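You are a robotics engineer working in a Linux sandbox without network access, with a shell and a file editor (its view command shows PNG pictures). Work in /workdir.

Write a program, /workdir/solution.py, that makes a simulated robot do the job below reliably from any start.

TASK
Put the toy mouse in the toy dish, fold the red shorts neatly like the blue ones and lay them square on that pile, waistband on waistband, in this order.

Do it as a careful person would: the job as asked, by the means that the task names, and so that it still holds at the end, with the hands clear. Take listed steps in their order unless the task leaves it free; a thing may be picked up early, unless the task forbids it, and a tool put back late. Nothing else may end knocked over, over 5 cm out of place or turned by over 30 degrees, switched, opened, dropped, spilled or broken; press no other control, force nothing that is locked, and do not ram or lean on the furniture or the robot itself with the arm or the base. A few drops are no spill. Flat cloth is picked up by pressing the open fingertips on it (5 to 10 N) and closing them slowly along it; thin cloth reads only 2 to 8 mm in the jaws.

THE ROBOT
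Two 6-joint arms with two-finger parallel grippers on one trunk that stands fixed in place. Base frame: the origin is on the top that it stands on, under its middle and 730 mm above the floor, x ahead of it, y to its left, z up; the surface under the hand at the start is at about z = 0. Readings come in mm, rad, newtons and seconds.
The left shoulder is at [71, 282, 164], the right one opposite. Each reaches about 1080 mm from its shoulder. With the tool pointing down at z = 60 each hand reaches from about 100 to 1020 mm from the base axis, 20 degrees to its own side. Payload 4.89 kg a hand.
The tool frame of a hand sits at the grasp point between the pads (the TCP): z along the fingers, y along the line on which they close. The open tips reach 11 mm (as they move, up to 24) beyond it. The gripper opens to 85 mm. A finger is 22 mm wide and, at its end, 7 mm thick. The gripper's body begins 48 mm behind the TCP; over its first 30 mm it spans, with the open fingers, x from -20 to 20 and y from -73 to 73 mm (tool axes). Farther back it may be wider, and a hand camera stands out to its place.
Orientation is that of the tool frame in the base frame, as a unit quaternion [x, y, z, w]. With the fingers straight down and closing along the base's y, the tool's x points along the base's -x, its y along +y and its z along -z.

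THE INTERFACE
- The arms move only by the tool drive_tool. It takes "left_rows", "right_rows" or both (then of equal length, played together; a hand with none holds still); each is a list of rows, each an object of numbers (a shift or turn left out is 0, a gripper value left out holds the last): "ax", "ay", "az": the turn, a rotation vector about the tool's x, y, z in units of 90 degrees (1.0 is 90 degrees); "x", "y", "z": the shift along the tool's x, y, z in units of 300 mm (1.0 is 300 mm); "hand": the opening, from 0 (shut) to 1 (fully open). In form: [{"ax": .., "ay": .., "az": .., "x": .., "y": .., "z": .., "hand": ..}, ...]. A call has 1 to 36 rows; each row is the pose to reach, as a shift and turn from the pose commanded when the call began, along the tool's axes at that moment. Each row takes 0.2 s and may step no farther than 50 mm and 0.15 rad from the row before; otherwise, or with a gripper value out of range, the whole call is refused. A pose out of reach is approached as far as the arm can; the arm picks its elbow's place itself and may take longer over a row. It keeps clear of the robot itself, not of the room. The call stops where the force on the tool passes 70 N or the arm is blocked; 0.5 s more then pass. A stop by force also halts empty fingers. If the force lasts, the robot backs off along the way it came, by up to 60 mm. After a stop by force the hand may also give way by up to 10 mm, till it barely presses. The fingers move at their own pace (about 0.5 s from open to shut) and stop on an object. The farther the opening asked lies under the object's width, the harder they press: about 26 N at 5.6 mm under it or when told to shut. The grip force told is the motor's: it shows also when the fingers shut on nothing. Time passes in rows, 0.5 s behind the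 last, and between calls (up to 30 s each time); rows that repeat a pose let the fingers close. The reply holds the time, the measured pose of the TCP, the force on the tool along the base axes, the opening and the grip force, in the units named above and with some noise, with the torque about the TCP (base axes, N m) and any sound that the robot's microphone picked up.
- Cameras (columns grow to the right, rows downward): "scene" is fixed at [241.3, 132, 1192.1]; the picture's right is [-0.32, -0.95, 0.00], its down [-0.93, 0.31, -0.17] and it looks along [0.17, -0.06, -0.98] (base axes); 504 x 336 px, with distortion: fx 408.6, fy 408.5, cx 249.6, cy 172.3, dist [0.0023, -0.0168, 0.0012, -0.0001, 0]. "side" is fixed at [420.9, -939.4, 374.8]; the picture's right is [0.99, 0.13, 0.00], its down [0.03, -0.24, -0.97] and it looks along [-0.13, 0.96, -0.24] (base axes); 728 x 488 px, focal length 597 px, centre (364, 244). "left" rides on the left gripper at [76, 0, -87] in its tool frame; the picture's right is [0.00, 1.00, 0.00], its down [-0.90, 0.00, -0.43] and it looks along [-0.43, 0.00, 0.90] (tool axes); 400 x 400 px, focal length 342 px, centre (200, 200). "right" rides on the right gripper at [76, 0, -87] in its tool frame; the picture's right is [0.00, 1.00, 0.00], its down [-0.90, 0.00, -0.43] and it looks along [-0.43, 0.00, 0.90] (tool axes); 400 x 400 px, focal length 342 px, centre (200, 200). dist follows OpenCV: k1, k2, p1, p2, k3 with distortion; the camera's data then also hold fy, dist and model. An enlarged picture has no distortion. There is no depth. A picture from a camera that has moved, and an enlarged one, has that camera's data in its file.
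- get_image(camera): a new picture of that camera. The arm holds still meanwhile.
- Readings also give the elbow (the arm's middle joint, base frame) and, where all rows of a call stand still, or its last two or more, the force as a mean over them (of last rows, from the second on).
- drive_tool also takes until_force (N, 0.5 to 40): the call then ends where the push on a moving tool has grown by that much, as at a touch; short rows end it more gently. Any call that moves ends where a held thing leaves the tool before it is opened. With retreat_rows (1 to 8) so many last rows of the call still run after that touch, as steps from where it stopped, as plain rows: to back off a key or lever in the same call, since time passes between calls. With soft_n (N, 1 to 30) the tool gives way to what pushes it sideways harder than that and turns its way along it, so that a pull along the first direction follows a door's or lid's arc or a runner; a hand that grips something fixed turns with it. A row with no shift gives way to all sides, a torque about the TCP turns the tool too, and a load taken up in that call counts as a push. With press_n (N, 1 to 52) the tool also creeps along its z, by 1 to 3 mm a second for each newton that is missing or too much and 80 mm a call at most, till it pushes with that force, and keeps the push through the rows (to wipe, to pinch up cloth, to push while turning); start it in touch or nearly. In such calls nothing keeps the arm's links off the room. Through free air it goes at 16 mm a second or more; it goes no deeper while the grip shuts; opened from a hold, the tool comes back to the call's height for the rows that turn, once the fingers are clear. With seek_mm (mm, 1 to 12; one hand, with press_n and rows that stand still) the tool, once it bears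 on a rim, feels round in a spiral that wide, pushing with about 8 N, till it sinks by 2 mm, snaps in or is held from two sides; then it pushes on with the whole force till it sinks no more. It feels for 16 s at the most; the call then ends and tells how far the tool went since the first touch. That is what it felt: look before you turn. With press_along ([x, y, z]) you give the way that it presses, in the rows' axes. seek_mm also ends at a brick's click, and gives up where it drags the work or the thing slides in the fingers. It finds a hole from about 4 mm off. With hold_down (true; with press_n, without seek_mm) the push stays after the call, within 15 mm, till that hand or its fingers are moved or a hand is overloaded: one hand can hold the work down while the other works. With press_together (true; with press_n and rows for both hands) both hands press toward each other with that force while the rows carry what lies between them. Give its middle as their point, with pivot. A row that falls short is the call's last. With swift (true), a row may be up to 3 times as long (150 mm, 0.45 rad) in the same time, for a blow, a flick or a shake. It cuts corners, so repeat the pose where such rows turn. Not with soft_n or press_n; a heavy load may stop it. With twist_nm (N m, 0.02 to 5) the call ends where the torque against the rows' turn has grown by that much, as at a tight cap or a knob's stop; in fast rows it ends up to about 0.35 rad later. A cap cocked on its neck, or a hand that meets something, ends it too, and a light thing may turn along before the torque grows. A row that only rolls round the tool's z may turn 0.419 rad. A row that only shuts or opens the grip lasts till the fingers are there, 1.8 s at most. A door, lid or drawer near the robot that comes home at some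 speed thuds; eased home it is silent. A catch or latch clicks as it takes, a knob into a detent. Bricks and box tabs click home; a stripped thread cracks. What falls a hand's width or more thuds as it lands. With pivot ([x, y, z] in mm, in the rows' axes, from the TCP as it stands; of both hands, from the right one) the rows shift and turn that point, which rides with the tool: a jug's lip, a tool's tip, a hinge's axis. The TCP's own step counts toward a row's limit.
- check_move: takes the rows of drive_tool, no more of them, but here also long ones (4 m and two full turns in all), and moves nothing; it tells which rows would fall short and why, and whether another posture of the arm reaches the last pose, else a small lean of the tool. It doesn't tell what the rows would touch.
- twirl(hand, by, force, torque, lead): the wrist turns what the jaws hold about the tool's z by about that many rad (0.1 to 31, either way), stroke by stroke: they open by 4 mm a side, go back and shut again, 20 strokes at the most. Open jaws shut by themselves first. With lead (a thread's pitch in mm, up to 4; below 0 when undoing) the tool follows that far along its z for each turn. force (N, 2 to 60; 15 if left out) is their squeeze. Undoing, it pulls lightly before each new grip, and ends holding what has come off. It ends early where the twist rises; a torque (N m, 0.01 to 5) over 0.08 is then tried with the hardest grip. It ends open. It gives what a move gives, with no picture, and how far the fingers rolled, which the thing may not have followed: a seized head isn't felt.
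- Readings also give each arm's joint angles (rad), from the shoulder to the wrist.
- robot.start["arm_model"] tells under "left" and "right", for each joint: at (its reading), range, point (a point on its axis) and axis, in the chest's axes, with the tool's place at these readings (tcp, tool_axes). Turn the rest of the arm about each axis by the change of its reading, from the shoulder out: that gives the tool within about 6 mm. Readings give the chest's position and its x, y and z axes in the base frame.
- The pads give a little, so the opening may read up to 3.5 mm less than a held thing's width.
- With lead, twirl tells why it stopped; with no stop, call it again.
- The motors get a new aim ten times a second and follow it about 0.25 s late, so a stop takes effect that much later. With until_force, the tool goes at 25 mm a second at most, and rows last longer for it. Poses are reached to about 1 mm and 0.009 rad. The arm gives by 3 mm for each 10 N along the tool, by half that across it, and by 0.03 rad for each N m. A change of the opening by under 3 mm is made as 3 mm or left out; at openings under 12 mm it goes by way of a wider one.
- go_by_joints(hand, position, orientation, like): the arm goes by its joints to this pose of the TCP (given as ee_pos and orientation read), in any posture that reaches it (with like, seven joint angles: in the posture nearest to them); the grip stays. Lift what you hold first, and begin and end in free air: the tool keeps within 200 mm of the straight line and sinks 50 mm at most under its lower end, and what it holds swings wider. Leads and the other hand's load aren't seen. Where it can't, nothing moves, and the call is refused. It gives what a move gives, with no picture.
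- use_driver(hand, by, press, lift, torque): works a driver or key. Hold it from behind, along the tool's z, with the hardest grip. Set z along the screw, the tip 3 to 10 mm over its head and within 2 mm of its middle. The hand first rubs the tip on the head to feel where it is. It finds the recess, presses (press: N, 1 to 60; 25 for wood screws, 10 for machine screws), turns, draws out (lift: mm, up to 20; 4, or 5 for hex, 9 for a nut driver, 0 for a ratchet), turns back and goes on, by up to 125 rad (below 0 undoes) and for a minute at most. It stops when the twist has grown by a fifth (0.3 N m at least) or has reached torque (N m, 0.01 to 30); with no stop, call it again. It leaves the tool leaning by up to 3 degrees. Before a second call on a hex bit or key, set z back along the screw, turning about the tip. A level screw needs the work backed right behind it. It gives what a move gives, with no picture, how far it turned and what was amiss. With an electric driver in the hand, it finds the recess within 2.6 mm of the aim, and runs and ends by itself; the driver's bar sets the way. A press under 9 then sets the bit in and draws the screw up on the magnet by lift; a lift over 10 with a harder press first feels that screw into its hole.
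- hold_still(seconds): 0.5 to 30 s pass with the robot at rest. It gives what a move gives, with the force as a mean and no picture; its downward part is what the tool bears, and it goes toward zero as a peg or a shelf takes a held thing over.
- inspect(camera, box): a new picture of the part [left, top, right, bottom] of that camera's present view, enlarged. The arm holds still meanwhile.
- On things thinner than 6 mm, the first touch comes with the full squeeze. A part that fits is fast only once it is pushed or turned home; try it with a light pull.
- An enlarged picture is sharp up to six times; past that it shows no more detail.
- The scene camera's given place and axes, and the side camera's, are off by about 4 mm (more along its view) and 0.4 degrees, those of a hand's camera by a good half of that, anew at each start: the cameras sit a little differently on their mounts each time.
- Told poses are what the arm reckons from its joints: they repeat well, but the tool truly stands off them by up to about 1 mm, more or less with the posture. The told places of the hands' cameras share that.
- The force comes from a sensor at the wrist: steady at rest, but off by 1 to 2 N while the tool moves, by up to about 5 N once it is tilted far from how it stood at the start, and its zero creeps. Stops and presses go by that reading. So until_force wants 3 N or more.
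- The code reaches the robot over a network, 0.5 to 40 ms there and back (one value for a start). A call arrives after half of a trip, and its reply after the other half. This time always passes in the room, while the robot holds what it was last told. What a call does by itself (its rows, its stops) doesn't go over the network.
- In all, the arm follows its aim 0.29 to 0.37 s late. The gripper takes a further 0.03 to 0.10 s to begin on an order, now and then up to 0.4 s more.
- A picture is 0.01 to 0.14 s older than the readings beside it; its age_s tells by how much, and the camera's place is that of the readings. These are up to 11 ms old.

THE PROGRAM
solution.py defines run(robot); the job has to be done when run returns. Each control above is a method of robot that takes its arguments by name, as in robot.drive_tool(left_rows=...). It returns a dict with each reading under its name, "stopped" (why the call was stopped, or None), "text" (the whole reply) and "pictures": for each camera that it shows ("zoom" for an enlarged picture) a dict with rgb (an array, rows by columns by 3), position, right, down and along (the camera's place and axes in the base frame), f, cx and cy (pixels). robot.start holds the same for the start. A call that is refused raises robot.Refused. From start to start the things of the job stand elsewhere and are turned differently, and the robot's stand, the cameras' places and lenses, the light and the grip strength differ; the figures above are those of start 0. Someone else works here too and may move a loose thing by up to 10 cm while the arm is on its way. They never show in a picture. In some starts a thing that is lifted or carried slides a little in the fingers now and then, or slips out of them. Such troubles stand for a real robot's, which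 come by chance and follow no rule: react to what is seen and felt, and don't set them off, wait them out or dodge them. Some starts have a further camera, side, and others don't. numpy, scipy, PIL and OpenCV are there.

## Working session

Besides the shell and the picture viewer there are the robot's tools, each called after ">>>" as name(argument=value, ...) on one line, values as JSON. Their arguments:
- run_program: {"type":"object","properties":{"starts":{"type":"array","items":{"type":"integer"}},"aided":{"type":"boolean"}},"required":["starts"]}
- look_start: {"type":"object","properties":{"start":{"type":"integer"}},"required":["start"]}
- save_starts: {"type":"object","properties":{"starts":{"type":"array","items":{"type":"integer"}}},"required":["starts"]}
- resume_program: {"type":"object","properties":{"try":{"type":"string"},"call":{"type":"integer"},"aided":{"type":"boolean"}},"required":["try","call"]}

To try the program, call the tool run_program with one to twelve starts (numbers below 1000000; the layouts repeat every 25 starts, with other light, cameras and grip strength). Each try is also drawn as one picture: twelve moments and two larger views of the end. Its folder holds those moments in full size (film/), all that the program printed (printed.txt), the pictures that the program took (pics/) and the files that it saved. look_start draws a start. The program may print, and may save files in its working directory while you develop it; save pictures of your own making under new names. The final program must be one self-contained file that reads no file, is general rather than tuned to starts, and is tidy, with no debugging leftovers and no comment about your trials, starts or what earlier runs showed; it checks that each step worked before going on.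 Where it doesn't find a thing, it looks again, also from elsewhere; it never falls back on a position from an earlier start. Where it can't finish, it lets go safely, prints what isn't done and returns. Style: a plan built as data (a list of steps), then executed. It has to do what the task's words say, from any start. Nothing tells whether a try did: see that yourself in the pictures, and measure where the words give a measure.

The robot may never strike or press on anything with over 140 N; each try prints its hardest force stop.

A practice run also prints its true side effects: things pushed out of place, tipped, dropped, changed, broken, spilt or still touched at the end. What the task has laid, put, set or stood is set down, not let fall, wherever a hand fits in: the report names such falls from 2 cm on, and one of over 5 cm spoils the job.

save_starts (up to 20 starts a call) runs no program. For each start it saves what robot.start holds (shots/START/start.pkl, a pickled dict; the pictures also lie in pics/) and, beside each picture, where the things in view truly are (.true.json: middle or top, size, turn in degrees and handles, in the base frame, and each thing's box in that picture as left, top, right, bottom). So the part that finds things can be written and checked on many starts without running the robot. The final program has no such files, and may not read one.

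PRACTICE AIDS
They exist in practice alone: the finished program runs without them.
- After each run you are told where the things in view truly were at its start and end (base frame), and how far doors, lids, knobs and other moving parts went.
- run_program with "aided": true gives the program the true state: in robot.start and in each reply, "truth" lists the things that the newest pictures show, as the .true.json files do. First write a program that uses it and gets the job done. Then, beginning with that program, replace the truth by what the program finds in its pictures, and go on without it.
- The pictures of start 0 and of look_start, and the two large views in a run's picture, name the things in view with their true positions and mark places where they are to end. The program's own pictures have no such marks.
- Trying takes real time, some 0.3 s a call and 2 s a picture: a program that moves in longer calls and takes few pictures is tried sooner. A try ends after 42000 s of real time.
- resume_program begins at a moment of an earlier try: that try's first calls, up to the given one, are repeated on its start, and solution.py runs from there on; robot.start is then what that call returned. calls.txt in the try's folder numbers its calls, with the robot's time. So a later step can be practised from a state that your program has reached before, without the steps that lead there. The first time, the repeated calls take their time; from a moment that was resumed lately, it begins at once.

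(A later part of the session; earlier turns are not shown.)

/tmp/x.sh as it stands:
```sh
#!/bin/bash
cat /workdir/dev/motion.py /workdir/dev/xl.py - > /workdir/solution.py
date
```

View /workdir/v/a.png

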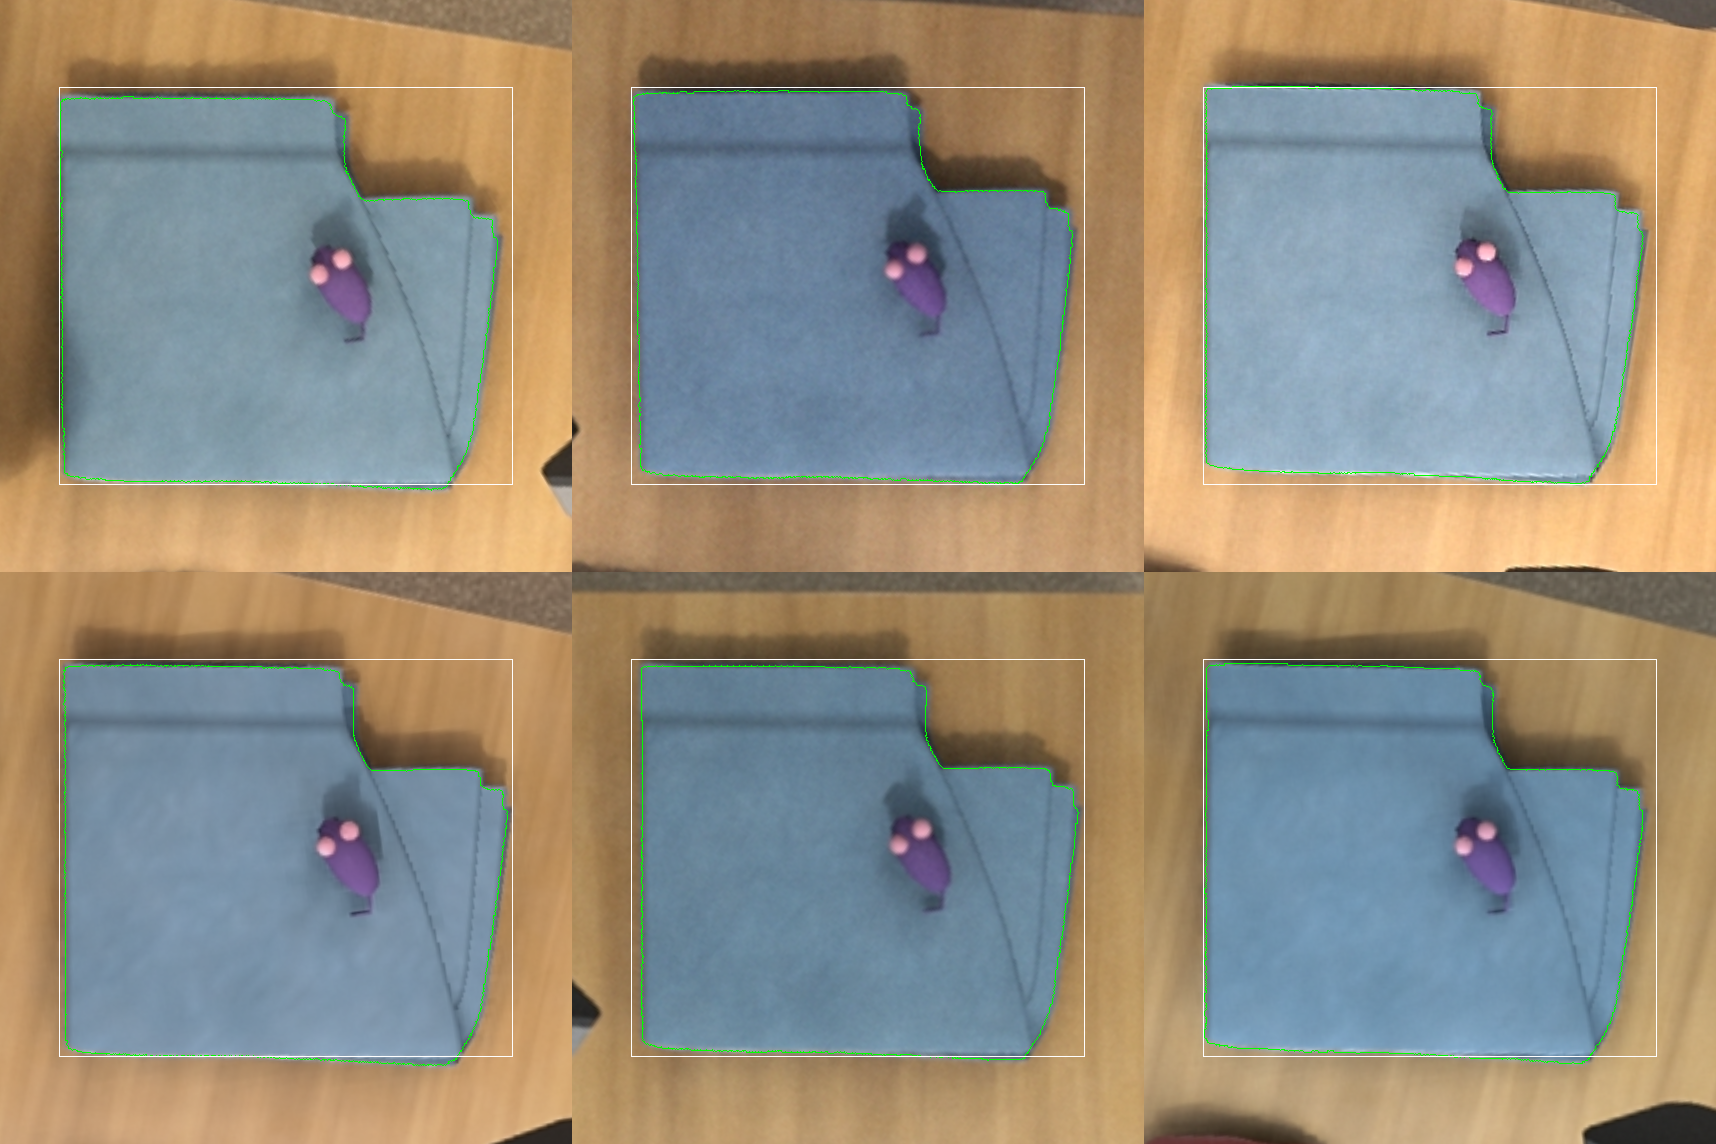

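```bash
cd /workdir; ls; ls dev src runs; cat src/a_motion.py
```

```text
dev
pics
runs
shots
solution.py
src
start0
v
dev:
cal.py
fake.py
geo.py
kin.py
lay.py
lay2.py
lib.py
mont.py
motion.py
rect.py
rh.sh
rs.sh
show.py
x.sh
xl.py
xl2.py

runs:
003_start4
004_start4
005_start4
006_start4
007_start4
008_start4
009_start4
010_start4
011_start4
012_start4
013_start4
014_start4
015_start4
016_start4
017_start4
018_start4
019_start4
020_start4
021_start4
022_start4
023_start0
023_start1
023_start12
023_start18
023_start19
023_start2
023_start21
023_start23
023_start5
023_start7
023_start8
023_start9

src:
a_motion.py
b_eyes.py
"""Put the toy mouse in its dish, then fold the red shorts onto the pile of blue ones.

The shorts are spread by their waistband, lifted by their centre line so that they hang leg on
leg, drawn across the pile until the legs lie on it, and the waist is then turned over onto them.
"""
import itertools

import cv2
import numpy as np
from scipy.optimize import minimize
from scipy.spatial.transform import Rotation


class Trouble(Exception):
    """A step did not work out."""


# ---------------------------------------------------------------------------- geometry
# A hand's pose is [x, y, z, yaw, lean_x, lean_y] in mm and degrees: the place of the shut
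# fingertips, the line on which the fingers close, and how they lean out of the vertical.

HANDS = ("left", "right")
OTHER = {"left": "right", "right": "left"}
BASE = {"left": np.array([60.0, 420.0]), "right": np.array([60.0, -420.0])}
UP = np.array([0.0, 0.0, 1.0])
TIP = 24.0      # the shut fingertips beyond the tool's point
FREE = np.nan   # a lean that is left to the planner


def heading(degrees):
    a = np.radians(degrees)
    return np.stack([np.cos(a), np.sin(a)], -1)


def bearing(v):
    v = np.asarray(v, float)
    return np.degrees(np.arctan2(v[..., 1], v[..., 0]))


def wrap(degrees):
    return (degrees + 180.0) % 360.0 - 180.0


def length(v):
    return np.linalg.norm(v, axis=-1)


def unit(v):
    v = np.asarray(v, float)
    return v / np.maximum(length(v), 1e-9)[..., None]


def dot(a, b):
    return (a * b).sum(-1)


class Frame:
    """Flat axes on the table: 'across' points along yaw, 'along' a quarter turn to its left."""

    def __init__(self, origin, yaw):
        self.origin, self.yaw = np.array(origin, float), float(yaw)
        self.axes = heading(np.array([yaw, yaw + 90.0]))

    def world(self, points):
        return self.origin + np.asarray(points, float) @ self.axes

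    def local(self, points):
        return (np.asarray(points, float) - self.origin) @ self.axes.T


def pose(xy, z, yaw, lean=(FREE, FREE)):
    return np.array([xy[0], xy[1], z, yaw, lean[0], lean[1]], float)


def raised(p, by):
    return p + np.array([0, 0, by, 0, 0, 0.0])


def loosened(p):
    return pose(p, p[2], p[3])


def tool_axes(poses):
    """Rotation matrices of an array of poses."""
    poses = np.atleast_2d(poses)
    c, s = heading(poses[:, 3]).T
    o = np.zeros(len(poses))
    upright = np.stack([np.stack([-s, c, o], 1), np.stack([c, s, o], 1), np.stack([o, o, o - 1], 1)], 2)
    lean = np.radians(np.stack([poses[:, 5], -poses[:, 4], o], 1))
    return Rotation.from_rotvec(lean).as_matrix() @ upright


def pose_of(tcp, axes):
    lean = unit(axes[:2, 2]) * np.degrees(np.arccos(np.clip(-axes[2, 2], -1, 1)))
    upright = Rotation.from_rotvec(np.radians([-lean[1], lean[0], 0.0]))
    tip = tcp + TIP * axes[:, 2]
    return pose(tip, tip[2], bearing(upright.apply(axes[:, 1])), lean)


def tip_shortfall(opening):
    """How far the open fingertips stand back from the shut ones."""
    return np.interp(opening, [0, 20, 40, 60, 75, 85], [0, 0.4, 2, 5.3, 9.3, 13])


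# ---------------------------------------------------------------------------- reach and clearance

LINK_RADII = np.array([62, 60, 50, 58, 42, 42, 42, 42, 40, 12, 18, 18], float)
CAMERA_POST = np.array([[[[0.0, 0.0, 0.0], [0.0, 0.0, 1100.0]]]])
MAX_MISS = 14.0   # mm by which a wished clearance may be missed
MAX_ROLL = 166.0  # range of the last joint


def posture(hand, poses):
    """The arm's links as segments, its stretch, the wrist's distance from the base, and the last joint."""
    poses = np.atleast_2d(poses)
    axes = tool_axes(poses)
    x, y, z = axes[:, :, 0], axes[:, :, 1], axes[:, :, 2]
    tcp = poses[:, :3] - TIP * z
    side = 1.0 if hand == "left" else -1.0
    foot = np.broadcast_to(np.r_[BASE[hand], 0.0], tcp.shape)
    shoulder = foot + 164 * UP
    wrist3 = tcp - 242 * z
    radius = length((wrist3 - foot)[:, :2])
    swing = bearing(wrist3 - foot) + side * np.degrees(np.arcsin(134 / np.maximum(radius, 140)))
    ahead = np.c_[heading(swing), np.zeros(len(tcp))]
    inward = side * np.cross(ahead, UP)
    last_link = side * unit(np.cross(inward, z))
    wrist2 = wrist3 - 100 * last_link
    wrist1 = wrist2 - 127 * inward
    out, high = dot(wrist1 - shoulder, ahead), (wrist1 - shoulder)[:, 2]
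    stretch = np.hypot(out, high)
    span = np.clip(stretch, 60, 816)
    pitch = np.arctan2(out, high) - np.arccos((425**2 + span**2 - 392**2) / (850 * span))
    elbow = shoulder + 425 * (np.sin(pitch)[:, None] * ahead + np.cos(pitch)[:, None] * UP)
    links = [(foot, shoulder + 20 * UP), (shoulder, shoulder + 150 * inward),
             (shoulder + 138 * inward, elbow + 138 * inward), (elbow + 150 * inward, elbow - 5 * inward),
             (elbow + 7 * inward, wrist1), (wrist1 - 15 * inward, wrist2), (wrist2 - 15 * last_link, wrist3),
             (wrist3 - 15 * z, wrist3 + 120 * z), (wrist3 + 120 * z, tcp - 60 * z), (tcp - 60 * z, tcp + 15 * z),
             (tcp - 87 * z, tcp - 87 * z + 76 * x), (tcp - 50 * z - 55 * y, tcp - 50 * z + 55 * y)]
    roll = np.degrees(np.arctan2(dot(y, last_link), -dot(x, last_link)))
    return np.moveaxis(np.array(links), 2, 0), stretch, radius, roll


def segment_gaps(first, second):
    """Distances between all pairs out of two sets of segments, for each sample."""
    a, u = first[:, :, None, 0], (first[:, :, 1] - first[:, :, 0])[:, :, None]
    c, v = second[:, None, :, 0], (second[:, :, 1] - second[:, :, 0])[:, None]
    w = a - c
    uu, uv, vv, uw, vw = dot(u, u), dot(u, v), dot(v, v), dot(u, w), dot(v, w)
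    s = np.clip((uv * vw - vv * uw) / (uu * vv - uv * uv + 1e-6), 0, 1)
    t = np.clip((uv * s + vw) / vv, 0, 1)
    s = np.clip((uv * t - uw) / uu, 0, 1)
    return length(w + s[..., None] * u - t[..., None] * v)


def misses(poses):
    """By how many mm each wish for reach and clearance is missed; poses is (samples, hand, 6)."""
    missed, arms = [], []
    for i, hand in enumerate(HANDS):
        links, stretch, radius, _ = posture(hand, poses[:, i])
        own = segment_gaps(links[:, 5:], links[:, :3]) - LINK_RADII[5:, None] - LINK_RADII[:3]
        post = segment_gaps(links[:, 2:], CAMERA_POST)[:, :, 0] - LINK_RADII[2:]
        lowest = (links[..., 2].min(2) - LINK_RADII)[:, [5, 7, 8, 10, 11]].min(1)
        missed += [stretch - 795, 215 - radius, 50 - own.min((1, 2)), 50 - post.min(1),
                   np.minimum(poses[:, i, 2], 70) + 10 - lowest, 4 * (length(poses[:, i, 4:]) - 65)]
        arms.append(links[:, 2:])
    between = segment_gaps(*arms) - LINK_RADII[2:, None] - LINK_RADII[2:]
    missed += [68 - between[:, :7, :7].min((1, 2)), 40 - between.min((1, 2))]
    return np.maximum(np.stack(missed, 1), 0)


def subdivide(keys, shift, turn):
    """Key poses (keys, hand, 6) with poses put between them, and where the keys went."""
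    change = np.nan_to_num(np.diff(keys, axis=0))
    need = np.maximum(length(change[..., :3]) / shift, length(change[..., 3:]) / turn).max(1)
    marks = np.r_[0, np.cumsum(np.maximum(np.ceil(need - 1e-6), 1))].astype(int)
    parts = [np.linspace(a, b, n, endpoint=False) for a, b, n in zip(keys, keys[1:], np.diff(marks))]
    dense = np.concatenate(parts + [keys[-1:]])
    dense[marks] = keys
    return dense, marks


class Path:
    """Key poses of both hands, with the free leans made as small and smooth as reach and clearance allow.

    slants maps (key, hand) to the lean wanted there along the line on which the fingers close."""

    def __init__(self, keys, slants=None):
        poses, self.marks = subdivide(np.array(keys, float), 80.0, 30.0)
        count = len(poses)
        free = np.isnan(poses[:, :, 4:])
        for i, k in itertools.product((0, 1), (4, 5)):
            known = np.flatnonzero(~free[:, i, k - 4])
            poses[:, i, k] = np.interp(np.arange(count), known, poses[known, i, k]) if len(known) else 0.0
        closing, slant = np.zeros((count, 2, 2)), np.zeros((count, 2))
        for (key, hand), value in (slants or {}).items():
            at = self.marks[key], HANDS.index(hand)
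            closing[at], slant[at] = heading(poses[at][3]), value
        nudges = np.zeros((5, 1, 2, 6))
        for j in range(4):
            nudges[j + 1, 0, j // 2, 4 + j % 2] = 0.2

        def cost(values):
            lean = poses[:, :, 4:]
            lean[free] = values
            missed = (misses((poses + nudges).reshape(-1, 2, 6)) ** 2).sum(1).reshape(5, count)
            change, askew = np.diff(lean, axis=0), dot(lean, closing) - slant
            slope = ((missed[1:] - missed[0]) / 0.2).T.reshape(count, 2, 2)
            slope += 0.04 * lean + 8 * askew[..., None] * closing
            slope[1:] += 0.5 * change
            slope[:-1] -= 0.5 * change
            total = missed[0].sum() + 0.02 * (lean**2).sum() + 0.25 * (change**2).sum() + 4 * (askew**2).sum()
            return total, slope[free]

        values = poses[:, :, 4:][free]
        if len(values):
            values = minimize(cost, values, jac=True, method="L-BFGS-B", options={"maxfun": 70, "ftol": 1e-3}).x
        self.cost = cost(values)[0]
        self.poses, self.keys = poses, poses[self.marks]
        self.miss = misses(poses)[min(1, count - 1):].max()
        for i, hand in enumerate(HANDS):
            roll = np.unwrap(posture(hand, poses[:, i])[3], period=360)
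            self.miss = max(self.miss, 3 * (np.abs(roll).max() - MAX_ROLL))
        self.cost += 10 * self.miss**2


# ---------------------------------------------------------------------------- the arms

class Arms:
    """Drives the hands through poses and keeps the latest readings."""

    TRAVEL_HEIGHT = 190.0

    def __init__(self, robot):
        self.robot = robot
        self.readings = dict(robot.start)
        self.aim = {hand: self.measured(hand) for hand in HANDS}

    def note(self, reply):
        self.readings.update(reply)
        return reply

    def measured(self, hand):
        axes = Rotation.from_quat(self.readings[hand + "_orientation"]).as_matrix()
        return pose_of(np.array(self.readings[hand + "_ee_pos"], float), axes)

    def force(self, hand):
        return np.array(self.readings[hand + "_ft_force"], float)

    def opening(self, hand):
        return self.readings[hand + "_opening"]

    def astray(self, hand):
        now, aim = self.measured(hand), self.aim[hand]
        return length(now[:3] - aim[:3]) > 16 or np.abs(tool_axes(now) - tool_axes(aim)).max() > 0.12

    def resync(self, hand):
        now = self.measured(hand)
        now[3] = self.aim[hand][3] + wrap(now[3] - self.aim[hand][3])
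        self.aim[hand] = now

    def play(self, rows, openings=None, **options):
        """Run through rows of poses (hand: poses), with openings (hand: mm, one or one a row)."""
        count = len(next(iter(rows.values())))
        feeling = "press_n" in options or "until_force" in options
        for first in range(0, count, 36):
            call = {}
            for hand, poses in rows.items():
                part = np.asarray(poses)[first:first + 36]
                axes = tool_axes(self.aim[hand])[0]
                turned = axes.T @ tool_axes(part)
                shifts = (part[:, :3] - self.aim[hand][:3]) @ axes + TIP * (UP - turned[:, :, 2])
                turns = Rotation.from_matrix(turned).as_rotvec()
                call[hand + "_rows"] = [dict(zip(("x", "y", "z", "ax", "ay", "az"), map(float, values)))
                                        for values in np.c_[shifts / 300, turns / (np.pi / 2)]]
                if hand in (openings or {}):
                    for row, width in zip(call[hand + "_rows"], np.broadcast_to(openings[hand], count)[first:]):
                        row["hand"] = float(np.clip(width / 85, 0, 1))
            reply = self.note(self.robot.drive_tool(**call, **options))
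            for hand, poses in rows.items():
                self.aim[hand] = np.array(poses[min(first + 36, count) - 1])
            short = reply["stopped"] or any(self.astray(hand) for hand in rows)
            if feeling or short:
                for hand in rows:
                    self.resync(hand)
            if short and not feeling:
                raise Trouble("a move ended short (%s)" % (reply["stopped"] or "out of reach"))
            if reply["stopped"]:
                break
        return reply

    def follow(self, poses, openings=None, step=42.0, **options):
        """Run through poses (samples, hand, 6), the first being the present one, at so many mm a row."""
        poses = np.array(poses)
        poses[0] = [self.aim[hand] for hand in HANDS]
        swift = step > 45
        dense = subdivide(poses, step, 18.0 if swift else 7.0)[0][1:]
        rows = {hand: dense[:, i] for i, hand in enumerate(HANDS)
                if np.abs(dense[:, i] - self.aim[hand]).max() > 0.01 or hand in (openings or {})}
        if swift:
            options["swift"] = True
        return self.play(rows, openings, **options) if rows else None

    def path(self, ways):
        """The path from here through each hand's way (a list of poses); a hand without one stays."""
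        count = max(len(way) for way in ways.values())
        return Path(np.stack([[self.aim[h]] + list(ways.get(h, [self.aim[h]] * count)) for h in HANDS], 1))

    def move(self, ways, openings=None, step=42.0, **options):
        path = self.path(ways)
        if path.miss > MAX_MISS:
            raise Trouble("no clear way for the arms")
        return self.follow(path.poses, openings, step, **options)

    def grip(self, openings):
        return self.play({hand: [self.aim[hand]] for hand in openings}, openings)

    def sweep(self, hand, goal, bend=0.0):
        """A way to the goal that goes up, round the arm's base and down, and keeps the last joint in range."""
        here, goal = self.aim[hand], np.array(goal)
        ends = np.array([here[:2], goal[:2]]) - BASE[hand]
        swing = wrap(np.diff(bearing(ends))[0])
        turn = swing + posture(hand, here)[3][0] - posture(hand, np.nan_to_num(goal))[3][0]
        goal[3] = here[3] + turn + wrap(goal[3] - here[3] - turn)
        heights = np.maximum([here[2], goal[2]], self.TRAVEL_HEIGHT)
        way = []
        for s in np.linspace(0, 1, 7):
            radius = np.interp(s, [0, 1], length(ends)) + bend * np.sin(np.pi * s)
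            way.append(pose(BASE[hand] + radius * heading(bearing(ends[0]) + s * swing),
                            np.interp(s, [0, 1], heights), here[3] + s * (goal[3] - here[3])))
        return [raised(here, min(40.0, heights[0] - here[2]))] + way + [goal]

    def travel(self, goals, openings=None, step=85.0):
        """Take the hands to their goals through free air, together if they can, else one after the other."""
        for bend in (0.0, -120.0, 120.0):
            path = self.path({hand: self.sweep(hand, goal, bend) for hand, goal in goals.items()})
            if path.miss <= MAX_MISS:
                return self.follow(path.poses, openings, step)
        for first in goals if len(goals) == 2 else ():
            path = self.path({first: self.sweep(first, goals[first])})
            if path.miss <= MAX_MISS:
                self.follow(path.poses, None, step)
                return self.travel({OTHER[first]: goals[OTHER[first]]}, openings, step)
        raise Trouble("no clear way for the arms")

    @staticmethod
    def rest(hand):
        """A pose out to the hand's own side, clear of the work."""
        side = 1.0 if hand == "left" else -1.0
        return pose(BASE[hand] + 430 * heading(side * 30.0), 360.0, 90 + side * 45.0, (0.0, 0.0))
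```

```bash
cd /workdir; cat src/b_eyes.py; cat dev/x.sh dev/xl2.py dev/fake.py dev/lay2.py
```

```text
# ---------------------------------------------------------------------------- looking

CAMERA_AT = np.array([76.0, 0.0, -87.0])  # a hand's camera in its tool frame
CAMERA_AXES = np.array([[0.0, 1.0, 0.0], [-0.903, 0.0, -0.43], [-0.43, 0.0, 0.903]])  # right, down, along


def project(picture, points):
    """Pixel positions of points in a picture, and their depths."""
    d = np.asarray(points, float) - picture["position"]
    depth = np.maximum(d @ np.asarray(picture["along"]), 1.0)
    x, y = d @ np.asarray(picture["right"]) / depth, d @ np.asarray(picture["down"]) / depth
    if picture.get("dist") is not None:
        k1, k2, p1, p2, k3 = picture["dist"]
        r = np.minimum(x * x + y * y, 1.5)
        bulge = 1 + k1 * r + k2 * r**2 + k3 * r**3
        x, y = x * bulge + 2 * p1 * x * y + p2 * (r + 2 * x * x), y * bulge + p1 * (r + 2 * y * y) + 2 * p2 * x * y
    fy = picture.get("fy") or picture["f"]
    return np.stack([picture["cx"] + picture["f"] * x, picture["cy"] + fy * y], -1) - 0.5, depth


def viewpoints(hand, target, height):
    """Poses from which the hand's camera looks at the target, and how far each is from straight above it."""
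    outward = unit(target - BASE[hand])
    poses, offsets = [], []
    for shift, drop, turn in itertools.product((0, -90, 90, -180, -300, -420), (0, 70), range(0, 360, 20)):
        eye = np.r_[target + shift * outward, height - drop]
        along = unit(np.r_[target, 0.0] - eye)
        right = unit(np.cross(np.r_[heading(turn), 0.0], along))
        axes = np.stack([right, np.cross(along, right), along], 1) @ CAMERA_AXES
        poses.append(pose_of(eye - axes @ CAMERA_AT, axes))
        offsets.append(abs(shift) + drop)
    return np.array(poses), np.array(offsets)


class Eyes:
    """Takes pictures, and marks in each what the arms hide."""

    def __init__(self, arms):
        self.arms = arms

    def picture(self, camera):
        picture = dict(self.arms.note(self.arms.robot.get_image(camera=camera))["pictures"][camera])
        picture["hidden"] = self.hidden(picture, camera)
        return picture

    def hidden(self, picture, camera):
        mask = np.zeros(picture["rgb"].shape[:2], np.uint8)
        for hand in HANDS:
            now = self.arms.measured(hand)
            parts = list(zip(posture(hand, now)[0][0], LINK_RADII + 8))
            if hand == camera:
                _, y, z = tool_axes(now)[0].T
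                gap = self.arms.opening(hand) / 2
                parts = parts[:5] + [(now[:3] + np.array([s * (gap + 6) * y - 14 * z, s * (gap + 12) * y - 64 * z]), 16)
                                     for s in (-1, 1)]
            for (a, b), radius in parts:
                pixels, depths = project(picture, np.linspace(a, b, int(length(b - a) / radius * 3) + 2))
                for (u, v), depth in zip(pixels, depths):
                    if depth > 40 and max(abs(u), abs(v)) < 5000:
                        cv2.circle(mask, (int(u), int(v)), int(picture["f"] * radius / depth), 1, -1)
        return mask

    def look(self, target, height, hands=HANDS):
        """A picture of the target from above, by whichever hand gets the better view; the other one rests."""
        arms, choices = self.arms, []
        for hand in hands:
            poses, offsets = viewpoints(hand, np.asarray(target, float), height)
            both = np.stack([poses if h == hand else np.tile(arms.rest(h), (len(poses), 1)) for h in HANDS], 1)
            roll = posture(hand, poses)[3]
            cost = (offsets + 0.25 * np.abs(roll - posture(hand, arms.aim[hand])[3])
                    + 0.1 * length(poses[:, :3] - arms.aim[hand][:3])
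                    + 50 * misses(both).max(1) + 50 * np.maximum(np.abs(roll) - 150, 0))
            choices += [(cost[k], hand, poses[k]) for k in np.argsort(cost)[:3]]
        for _, hand, goal in sorted(choices, key=lambda choice: choice[0]):
            try:
                arms.travel({hand: goal, OTHER[hand]: arms.rest(OTHER[hand])}, {hand: 85})
            except Trouble:
                continue
            arms.grip({hand: 85})
            return self.picture(hand)
        raise Trouble("no view of the table at %s" % np.round(target))


class TopView:
    """A picture laid flat on a level plane, in the axes of a frame: columns go across, rows along."""

    def __init__(self, picture, frame, half, height, grain=1.5):
        self.frame, self.grain = frame, grain
        ticks = np.arange(-half, half, grain)
        self.low = ticks[0]
        self.local = np.stack(np.meshgrid(ticks, ticks), -1)
        ground = frame.world(self.local)
        pixels = project(picture, np.dstack([ground, np.broadcast_to(height, ground.shape[:2])]))[0].astype(np.float32)
        self.rgb = cv2.remap(picture["rgb"], pixels, None, cv2.INTER_LINEAR).astype(np.float32) / 255
        self.seen = cv2.remap(1 - picture["hidden"], pixels, None, cv2.INTER_NEAREST) > 0
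        hue, self.saturation, self.value = cv2.split(cv2.cvtColor(cv2.GaussianBlur(self.rgb, (0, 0), 0.7), cv2.COLOR_RGB2HSV))
        self.hue = (hue + 45) % 360 - 45

    def world(self, pixels):
        return self.frame.world(self.low + np.asarray(pixels, float) * self.grain)

    def pixels(self, points):
        return (self.frame.local(points) - self.low) / self.grain

    def filled(self, polygon):
        mask = np.zeros(self.seen.shape, np.uint8)
        return cv2.fillPoly(mask, [np.round(self.pixels(polygon) * 8).astype(np.int32)], 1, shift=3) > 0

    def coloured(self, hues, saturation):
        return self.seen & (self.hue > hues[0]) & (self.hue < hues[1]) & (self.saturation > saturation) & (self.value > 0.06)

    def red(self):
        return self.coloured((-22, 15), 0.27)

    def blue(self):
        return self.coloured((165, 240), 0.1)

    def purple(self):
        return self.coloured((246, 305), 0.2)

    def warmth(self):
        """How far blue falls short of green: high for yellow, middling for wood, low for the floor."""
        _, green, blue = cv2.split(cv2.GaussianBlur(self.rgb, (0, 0), 1.0))
        return (green - blue) / (green + 0.02)

    def yellow(self):
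        warmth, wood = self.warmth(), self.coloured((20, 40), 0.38)
        return self.coloured((36, 68), 0.3) & (warmth > 0.1 + (np.median(warmth[wood]) if wood.any() else 0.33))

    def patches(self, mask, least, bridge=3.0):
        """The outlines (world points) of the mask's patches of at least so many mm2, the largest first."""
        size = 2 * int(bridge / self.grain / 2) + 1
        mask = cv2.morphologyEx(mask.astype(np.uint8), cv2.MORPH_CLOSE, np.ones((size, size), np.uint8))
        mask = cv2.morphologyEx(mask, cv2.MORPH_OPEN, np.ones((2, 2), np.uint8), anchor=(0, 0))
        contours = cv2.findContours(mask, cv2.RETR_EXTERNAL, cv2.CHAIN_APPROX_NONE)[0]
        contours = sorted(contours, key=cv2.contourArea, reverse=True)
        return [self.world(c[::-1, 0]) for c in contours if cv2.contourArea(c) * self.grain**2 >= least]
#!/bin/bash
cat /workdir/src/[a-y]_*.py /workdir/dev/xl2.py - > /workdir/solution.py
date

# ---- experiment helpers
import time,pickle
np.set_printoptions(precision=1, suppress=True, linewidth=160)
A=lambda *a: np.array(a,float)
T0=time.time()
def say(a,tag):
    print(tag,'t=%.1f(%d)'%(a.readings['time_s'],time.time()-T0),*[f"| {h[0]} {a.measured(h)} F{a.force(h)} o{a.opening(h)} g{a.readings[h+'_grasp_force']}" for h in HANDS])
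def truth(a,name): return [t for t in a.readings.get('truth',[]) if t['name']==name]
def red(a,F):
    t=truth(a,'red shorts')
    if t:
        t=t[0]; f=lambda p:np.r_[F.local(p[:2]),p[2]].round().astype(int).tolist()
        print('   red: own',[f(p) for p in t['own_corners']],'neck',f(t['neck']),'corners',[f(p) for p in t['corners']],'top',t['top_z'],'open',t['lies_open'])
def variant(robot):
    p=robot.start.get('pictures') or {}
    return {'scene':1,'zoom':2,'side':3}.get(next(iter(p),None),0)
def keep(name,obj): pickle.dump(obj,open(name+'.pkl','wb'))
"kinematic stand-in for the robot: checks row limits, counts time"
import numpy as np,pickle
from scipy.spatial.transform import Rotation as Rot
class Fake:
    class Refused(Exception): pass
    def __init__(s,n):
        s.start=pickle.load(open(f'/workdir/shots/{n}/start.pkl','rb')); s.st={k:v for k,v in s.start.items() if k!='pictures'}; s.log=[]
    def drive_tool(s,**k):
        n=0
        for h in('left','right'):
            rows=k.get(h+'_rows')
            if not rows: continue
            n=len(rows); assert n<=36
            p=np.array(s.st[h+'_ee_pos']); R=Rot.from_quat(s.st[h+'_orientation']); lp=np.zeros(3); lr=Rot.identity(); m=3 if k.get('swift') else 1
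            for r in rows:
                d=np.array([r.get(c,0) for c in 'xyz'])*300; q=Rot.from_rotvec(np.array([r.get('a'+c,0) for c in 'xyz'])*np.pi/2)
                assert np.linalg.norm(d-lp)<=50*m and (lr.inv()*q).magnitude()<=0.15*m,(np.linalg.norm(d-lp),(lr.inv()*q).magnitude())
                lp,lr=d,q
                if 'hand' in r: s.st[h+'_opening']=r['hand']*85
            s.st[h+'_ee_pos']=p+R.apply(lp); s.st[h+'_orientation']=(R*lr).as_quat()
        s.st['time_s']+=0.2*n+0.5
        return dict(s.st,stopped=None)
    def get_image(s,camera): return dict(s.st,pictures={camera:s.start['pictures'][camera]})
import sys;sys.path.insert(0,'/workdir/dev')
from lay import *; from geo import *
from motion import heading,bearing,wrap,BASE
import cv2
L=layouts()
ref=L[4]['own'][:,:2]
for s,l in L.items():
    l['o']=l['c']-158.5*l['r']-139*l['w']
    a=ref-ref.mean(0); b=l['own'][:,:2]-l['own'][:,:2].mean(0)
    ang=np.arctan2((a[:,0]*b[:,1]-a[:,1]*b[:,0]).sum(),(a*b).sum()); R=np.array([[np.cos(ang),-np.sin(ang)],[np.sin(ang),np.cos(ang)]])
    l['hang']=np.degrees(ang); l['res']=np.abs(a@R.T-b).max()
    l['H']=lambda p,R=R,m=l['own'][:,:2].mean(0): (np.array(p,float)-ref.mean(0))@R.T+m
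    l['P']=lambda r,w,l=l: l['o']+r*l['r']+w*l['w']
    l['f']=lambda p,l=l: np.array([(p[:2]-l['o'])@l['r'],(p[:2]-l['o'])@l['w']])
if __name__=='__main__':
    ims=[]
    from mont import mont
    for s,l in L.items():
        f=lambda p:l['f'](p).astype(int).tolist()
        print(s,'heap turn %.0f res %.1f'%(wrap(l['hang']-l['yaw']+2),l['res']),'corner',f(l['H']((247,-77))),'flap',f(l['H']((219,12))),'dish',f(l['dish']),int(wrap(l['dyaw']-l['yaw'])))
        p=loadpic(f'/workdir/shots/{s}/pics/000_scene.png')
        Rr,W=np.meshgrid(np.arange(700,-550,-4.),np.arange(500,-1000,-4.),indexing='ij')
        X=l['o']+Rr[...,None]*l['r']+W[...,None]*l['w']
        uv=project(p,np.dstack([X,0*W])).astype(np.float32)
        im=cv2.remap(p['rgb'],uv[...,0],uv[...,1],cv2.INTER_LINEAR)[...,::-1].copy()
        for r in (0,475): cv2.line(im,(0,int((700-r)/4)),(375,int((700-r)/4)),(255,255,255),1)
        for b,c in ((BASE['left'],(0,255,0)),(BASE['right'],(0,0,255)),(np.zeros(3),(255,0,0))):
            q=l['f'](b); cv2.circle(im,(int((500-q[1])/4),int((700-q[0])/4)),18,c,2)
        ims.append(im)
    cv2.imwrite('/workdir/v/a.png',mont(ims,5,[str(s) for s in L]))
```

```bash
cd /workdir; cat dev/xl.py; cat dev/mont.py dev/rect.py dev/rs.sh dev/rh.sh dev/show.py
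```

```text
# ---- experiment helpers
import time
np.set_printoptions(precision=1, suppress=True, linewidth=160)
A=lambda *a: np.array(a,float)
T0=time.time()
def say(a,tag):
    print(tag,'t=%.1f(%d)'%(a.readings['time_s'],time.time()-T0),*[f"| {h[0]} {a.measured(h)} F{a.force(h)} o{a.opening(h)} g{a.readings[h+'_grasp_force']}" for h in HANDS])
def pic(a,cam): return a.note(a.robot.get_image(camera=cam))['pictures'][cam]
def project(p,P):
    d=np.asarray(P,float)-p['position']
    z=d@p['along']; x=d@p['right']/z; y=d@p['down']/z
    return np.stack([p['cx']+p['f']*x,p['cy']+p.get('fy',p['f'])*y],-1)
CAM={}
def zoom(a,cam,c,r):
    if cam not in CAM: CAM[cam]=pic(a,cam)
    p=CAM[cam]; P=np.array([[c[0]+i*r,c[1]+j*r,z] for i in(-1,1) for j in(-1,1) for z in (0,50)],float)
    uv=project(p,P); H,W=p['rgb'].shape[:2]
    lo=np.clip(uv.min(0),0,[W,H]); hi=np.clip(uv.max(0),0,[W,H])
    return a.note(a.robot.inspect(camera=cam,box=[int(lo[0]),int(lo[1]),int(hi[0]),int(hi[1])]))['pictures']['zoom']
class Fr:
    def __init__(s,o,yaw): s.o=A(*o); s.yaw=yaw; s.r=heading(yaw); s.w=heading(yaw+90)
    def __call__(s,r,w): return s.o+r*s.r+w*s.w
    def inv(s,p): p=np.asarray(p,float); return np.r_[(p[:2]-s.o)@s.r,(p[:2]-s.o)@s.w,p[2:]].round()
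P4=Fr((204.4,227.6),2)
def red(a,F=P4):
    t=[t for t in a.readings.get('truth',[]) if t['name']=='red shorts']
    if t:
        t=t[0]; f=lambda p:F.inv(p).astype(int).tolist()
        print('   red: own',[f(p) for p in t['own_corners']],'neck',f(t['neck']),'corners',[f(p) for p in t['corners']],'top',t['top_z'],'open',t['lies_open'])
def contact(xy,z,yaw,lean,o):
    "pose whose lowest fingertip corner is on the surface z, tips centred on xy"
    p=pose(xy,z,yaw,lean); R=tool_axes(p)[0]
    p[:3]-=R[:,2]*fingertip(o)
    p[2]+=11*abs(R[2,0])+(o/2+7)*abs(R[2,1])
    return p
def up(p,dz):
    p=p.copy(); p[2]+=dz; return p
def free(p):
    p=p.copy(); p[4:]=FREE; return p
def pinch(a,spec,f=7,rate=7):
    "spec: hand -> (xy, z, yaw, lean, opening, drift vector per mm closed)"
    def at(h,q):
        xy,z,yaw,lean,o,dr=spec[h]; return contact(xy+dr*(o-q),z,yaw,lean,q)
    O={h:spec[h][4] for h in spec}
    a.move(openings=O,**{h:[up(at(h,O[h]),80),up(at(h,O[h]),4)] for h in spec})
    a.play({h:[a.aim[h]]*2 for h in spec},O,press_n=f); say(a,'pressed')
    n=int(np.ceil((max(O.values())-17)/rate))
    Q={h:np.linspace(O[h],17,n+1)[1:] for h in spec}
    a.play({h:[a.aim[h]+at(h,q)-at(h,O[h]) for q in Q[h]] for h in spec},Q,press_n=f); say(a,'closing')
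    a.play({h:[up(a.aim[h],z) for z in (2.5,5,9,25)] for h in spec},{h:0 for h in spec}); say(a,'closed')
def top(xy,yaw,o,z=0,lean=(0,0)): return (A(*xy),z,yaw,lean,o,A(0,0))
def edge(xy,inward,bite,yaw=None,z=0,lean=(0,0),tilt=12):
    d=heading(inward); o=bite+14
    return (A(*xy)+d*(o/2-14),z,inward if yaw is None else yaw,A(*lean)+d*tilt,o,d*0.3)
def away(a):
    a.move(step=80,left=[free(up(a.aim['left'],120)),a.yaw_near('left',pose((330,800),350,120,(0,0)))],right=[free(up(a.aim['right'],120)),a.yaw_near('right',pose((450,-600),350,90,(0,0)))])
def variant(robot):
    p=robot.start.get('pictures') or {}
    return {'scene':1,'zoom':2,'side':3}.get(next(iter(p),None),0)
def look(a,h,c,ang,z=430):
    "hand camera looks at c, facing ang"
    a.move(step=80,openings={h:85},**{h:[a.yaw_near(h,pose(A(*c)-heading(ang)*((z+50)*0.42-76),z,ang+90,(0,0)))]})
    return pic(a,h)
import cv2, numpy as np
def mont(ims, cols, labels=None, size=None):
    if size: ims=[cv2.resize(i,size,interpolation=cv2.INTER_AREA if i.shape[1]>size[0] else cv2.INTER_CUBIC) for i in ims]
    h=max(i.shape[0] for i in ims); w=max(i.shape[1] for i in ims)
    rows=(len(ims)+cols-1)//cols
    M=np.zeros((rows*h,cols*w,3),np.uint8)
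    for k,i in enumerate(ims):
        i=i.copy()
        if i.ndim==2: i=cv2.cvtColor(i,cv2.COLOR_GRAY2BGR)
        if labels: 
            cv2.putText(i,str(labels[k]),(4,16),0,0.55,(0,0,0),3);cv2.putText(i,str(labels[k]),(4,16),0,0.55,(255,255,255),1)
        M[k//cols*h:k//cols*h+i.shape[0],k%cols*w:k%cols*w+i.shape[1]]=i
    return M
import sys,glob,os
sys.path.insert(0,'/workdir/dev')
from mont import *;from geo import *
# rect.py RUN pattern x0 x1 y0 y1 res z
run=sorted(glob.glob(f'/workdir/runs/{sys.argv[1]}*'))[-1] if sys.argv[1]!='L' else sorted(glob.glob('/workdir/runs/*'),key=lambda s:int(os.path.basename(s).split('_')[0]))[-1]
fs=[f for p in sys.argv[2].split(',') for f in sorted(glob.glob(f'{run}/pics/{p}.png'))]
x0,x1,y0,y1,res,z=map(float,sys.argv[3:9])
ims=[grid(top(loadpic(f),x0,x1,y0,y1,res,z=z),x1,y1,res) for f in fs]
cv2.imwrite('/workdir/v/a.png',mont(ims,min(len(ims),int(1900//ims[0].shape[1])),[os.path.basename(f)[:-4] for f in fs]))
#!/bin/bash
# rectified zoom(s) + side pictures of the last run
cd /workdir; python3 dev/rect.py L "${PAT:-*zoom}" "$@"; python3 -c "
import sys,glob;sys.path.insert(0,'dev')
from mont import *
r=sorted(glob.glob('runs/*'))[-1]
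a=cv2.imread('v/a.png'); s=[cv2.imread(f) for f in sorted(glob.glob(r+'/pics/*side.png'))]
if s:
    s=mont(s,1 if len(s)<3 else 2); k=min(1,a.shape[0]/s.shape[0]); s=cv2.resize(s,None,fx=k,fy=k,interpolation=cv2.INTER_AREA)
    o=np.zeros((a.shape[0],a.shape[1]+s.shape[1],3),np.uint8); o[:,:a.shape[1]]=a; o[:s.shape[0],a.shape[1]:]=s; cv2.imwrite('v/a.png',o)"
tail -4 $(ls -d runs/* | tail -1)/calls.txt | tr '\n' ';'
#!/bin/bash
PAT='0[1-9]*left,1*left' /workdir/dev/rs.sh "$@"
import sys,glob,os
sys.path.insert(0,'/workdir/dev')
from mont import *
# show.py RUN cols width pattern...
run=sorted(glob.glob(f'/workdir/runs/{sys.argv[1]}*'))[-1] if sys.argv[1]!='L' else sorted(glob.glob('/workdir/runs/*'),key=lambda s:int(os.path.basename(s).split('_')[0]))[-1]
cols=int(sys.argv[2]); w=int(sys.argv[3])
fs=[]
for pat in sys.argv[4:] or ['*']:
    fs+=sorted(glob.glob(f'{run}/{pat}.png' if '/' in pat else f'{run}/pics/{pat}.png'))
if not sys.argv[4:]: fs=[f for f in fs if not os.path.basename(f).startswith('000')]
ims=[cv2.imread(f) for f in fs]
h=int(w*2/3)
ims=[cv2.resize(i,None,fx=min(w/i.shape[1],h/i.shape[0]),fy=min(w/i.shape[1],h/i.shape[0]),interpolation=cv2.INTER_AREA if i.shape[1]>w else cv2.INTER_CUBIC) for i in ims]
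cv2.imwrite('/workdir/v/a.png',mont(ims,cols,[os.path.basename(f)[:-4] for f in fs]))
print(run,len(fs))
```

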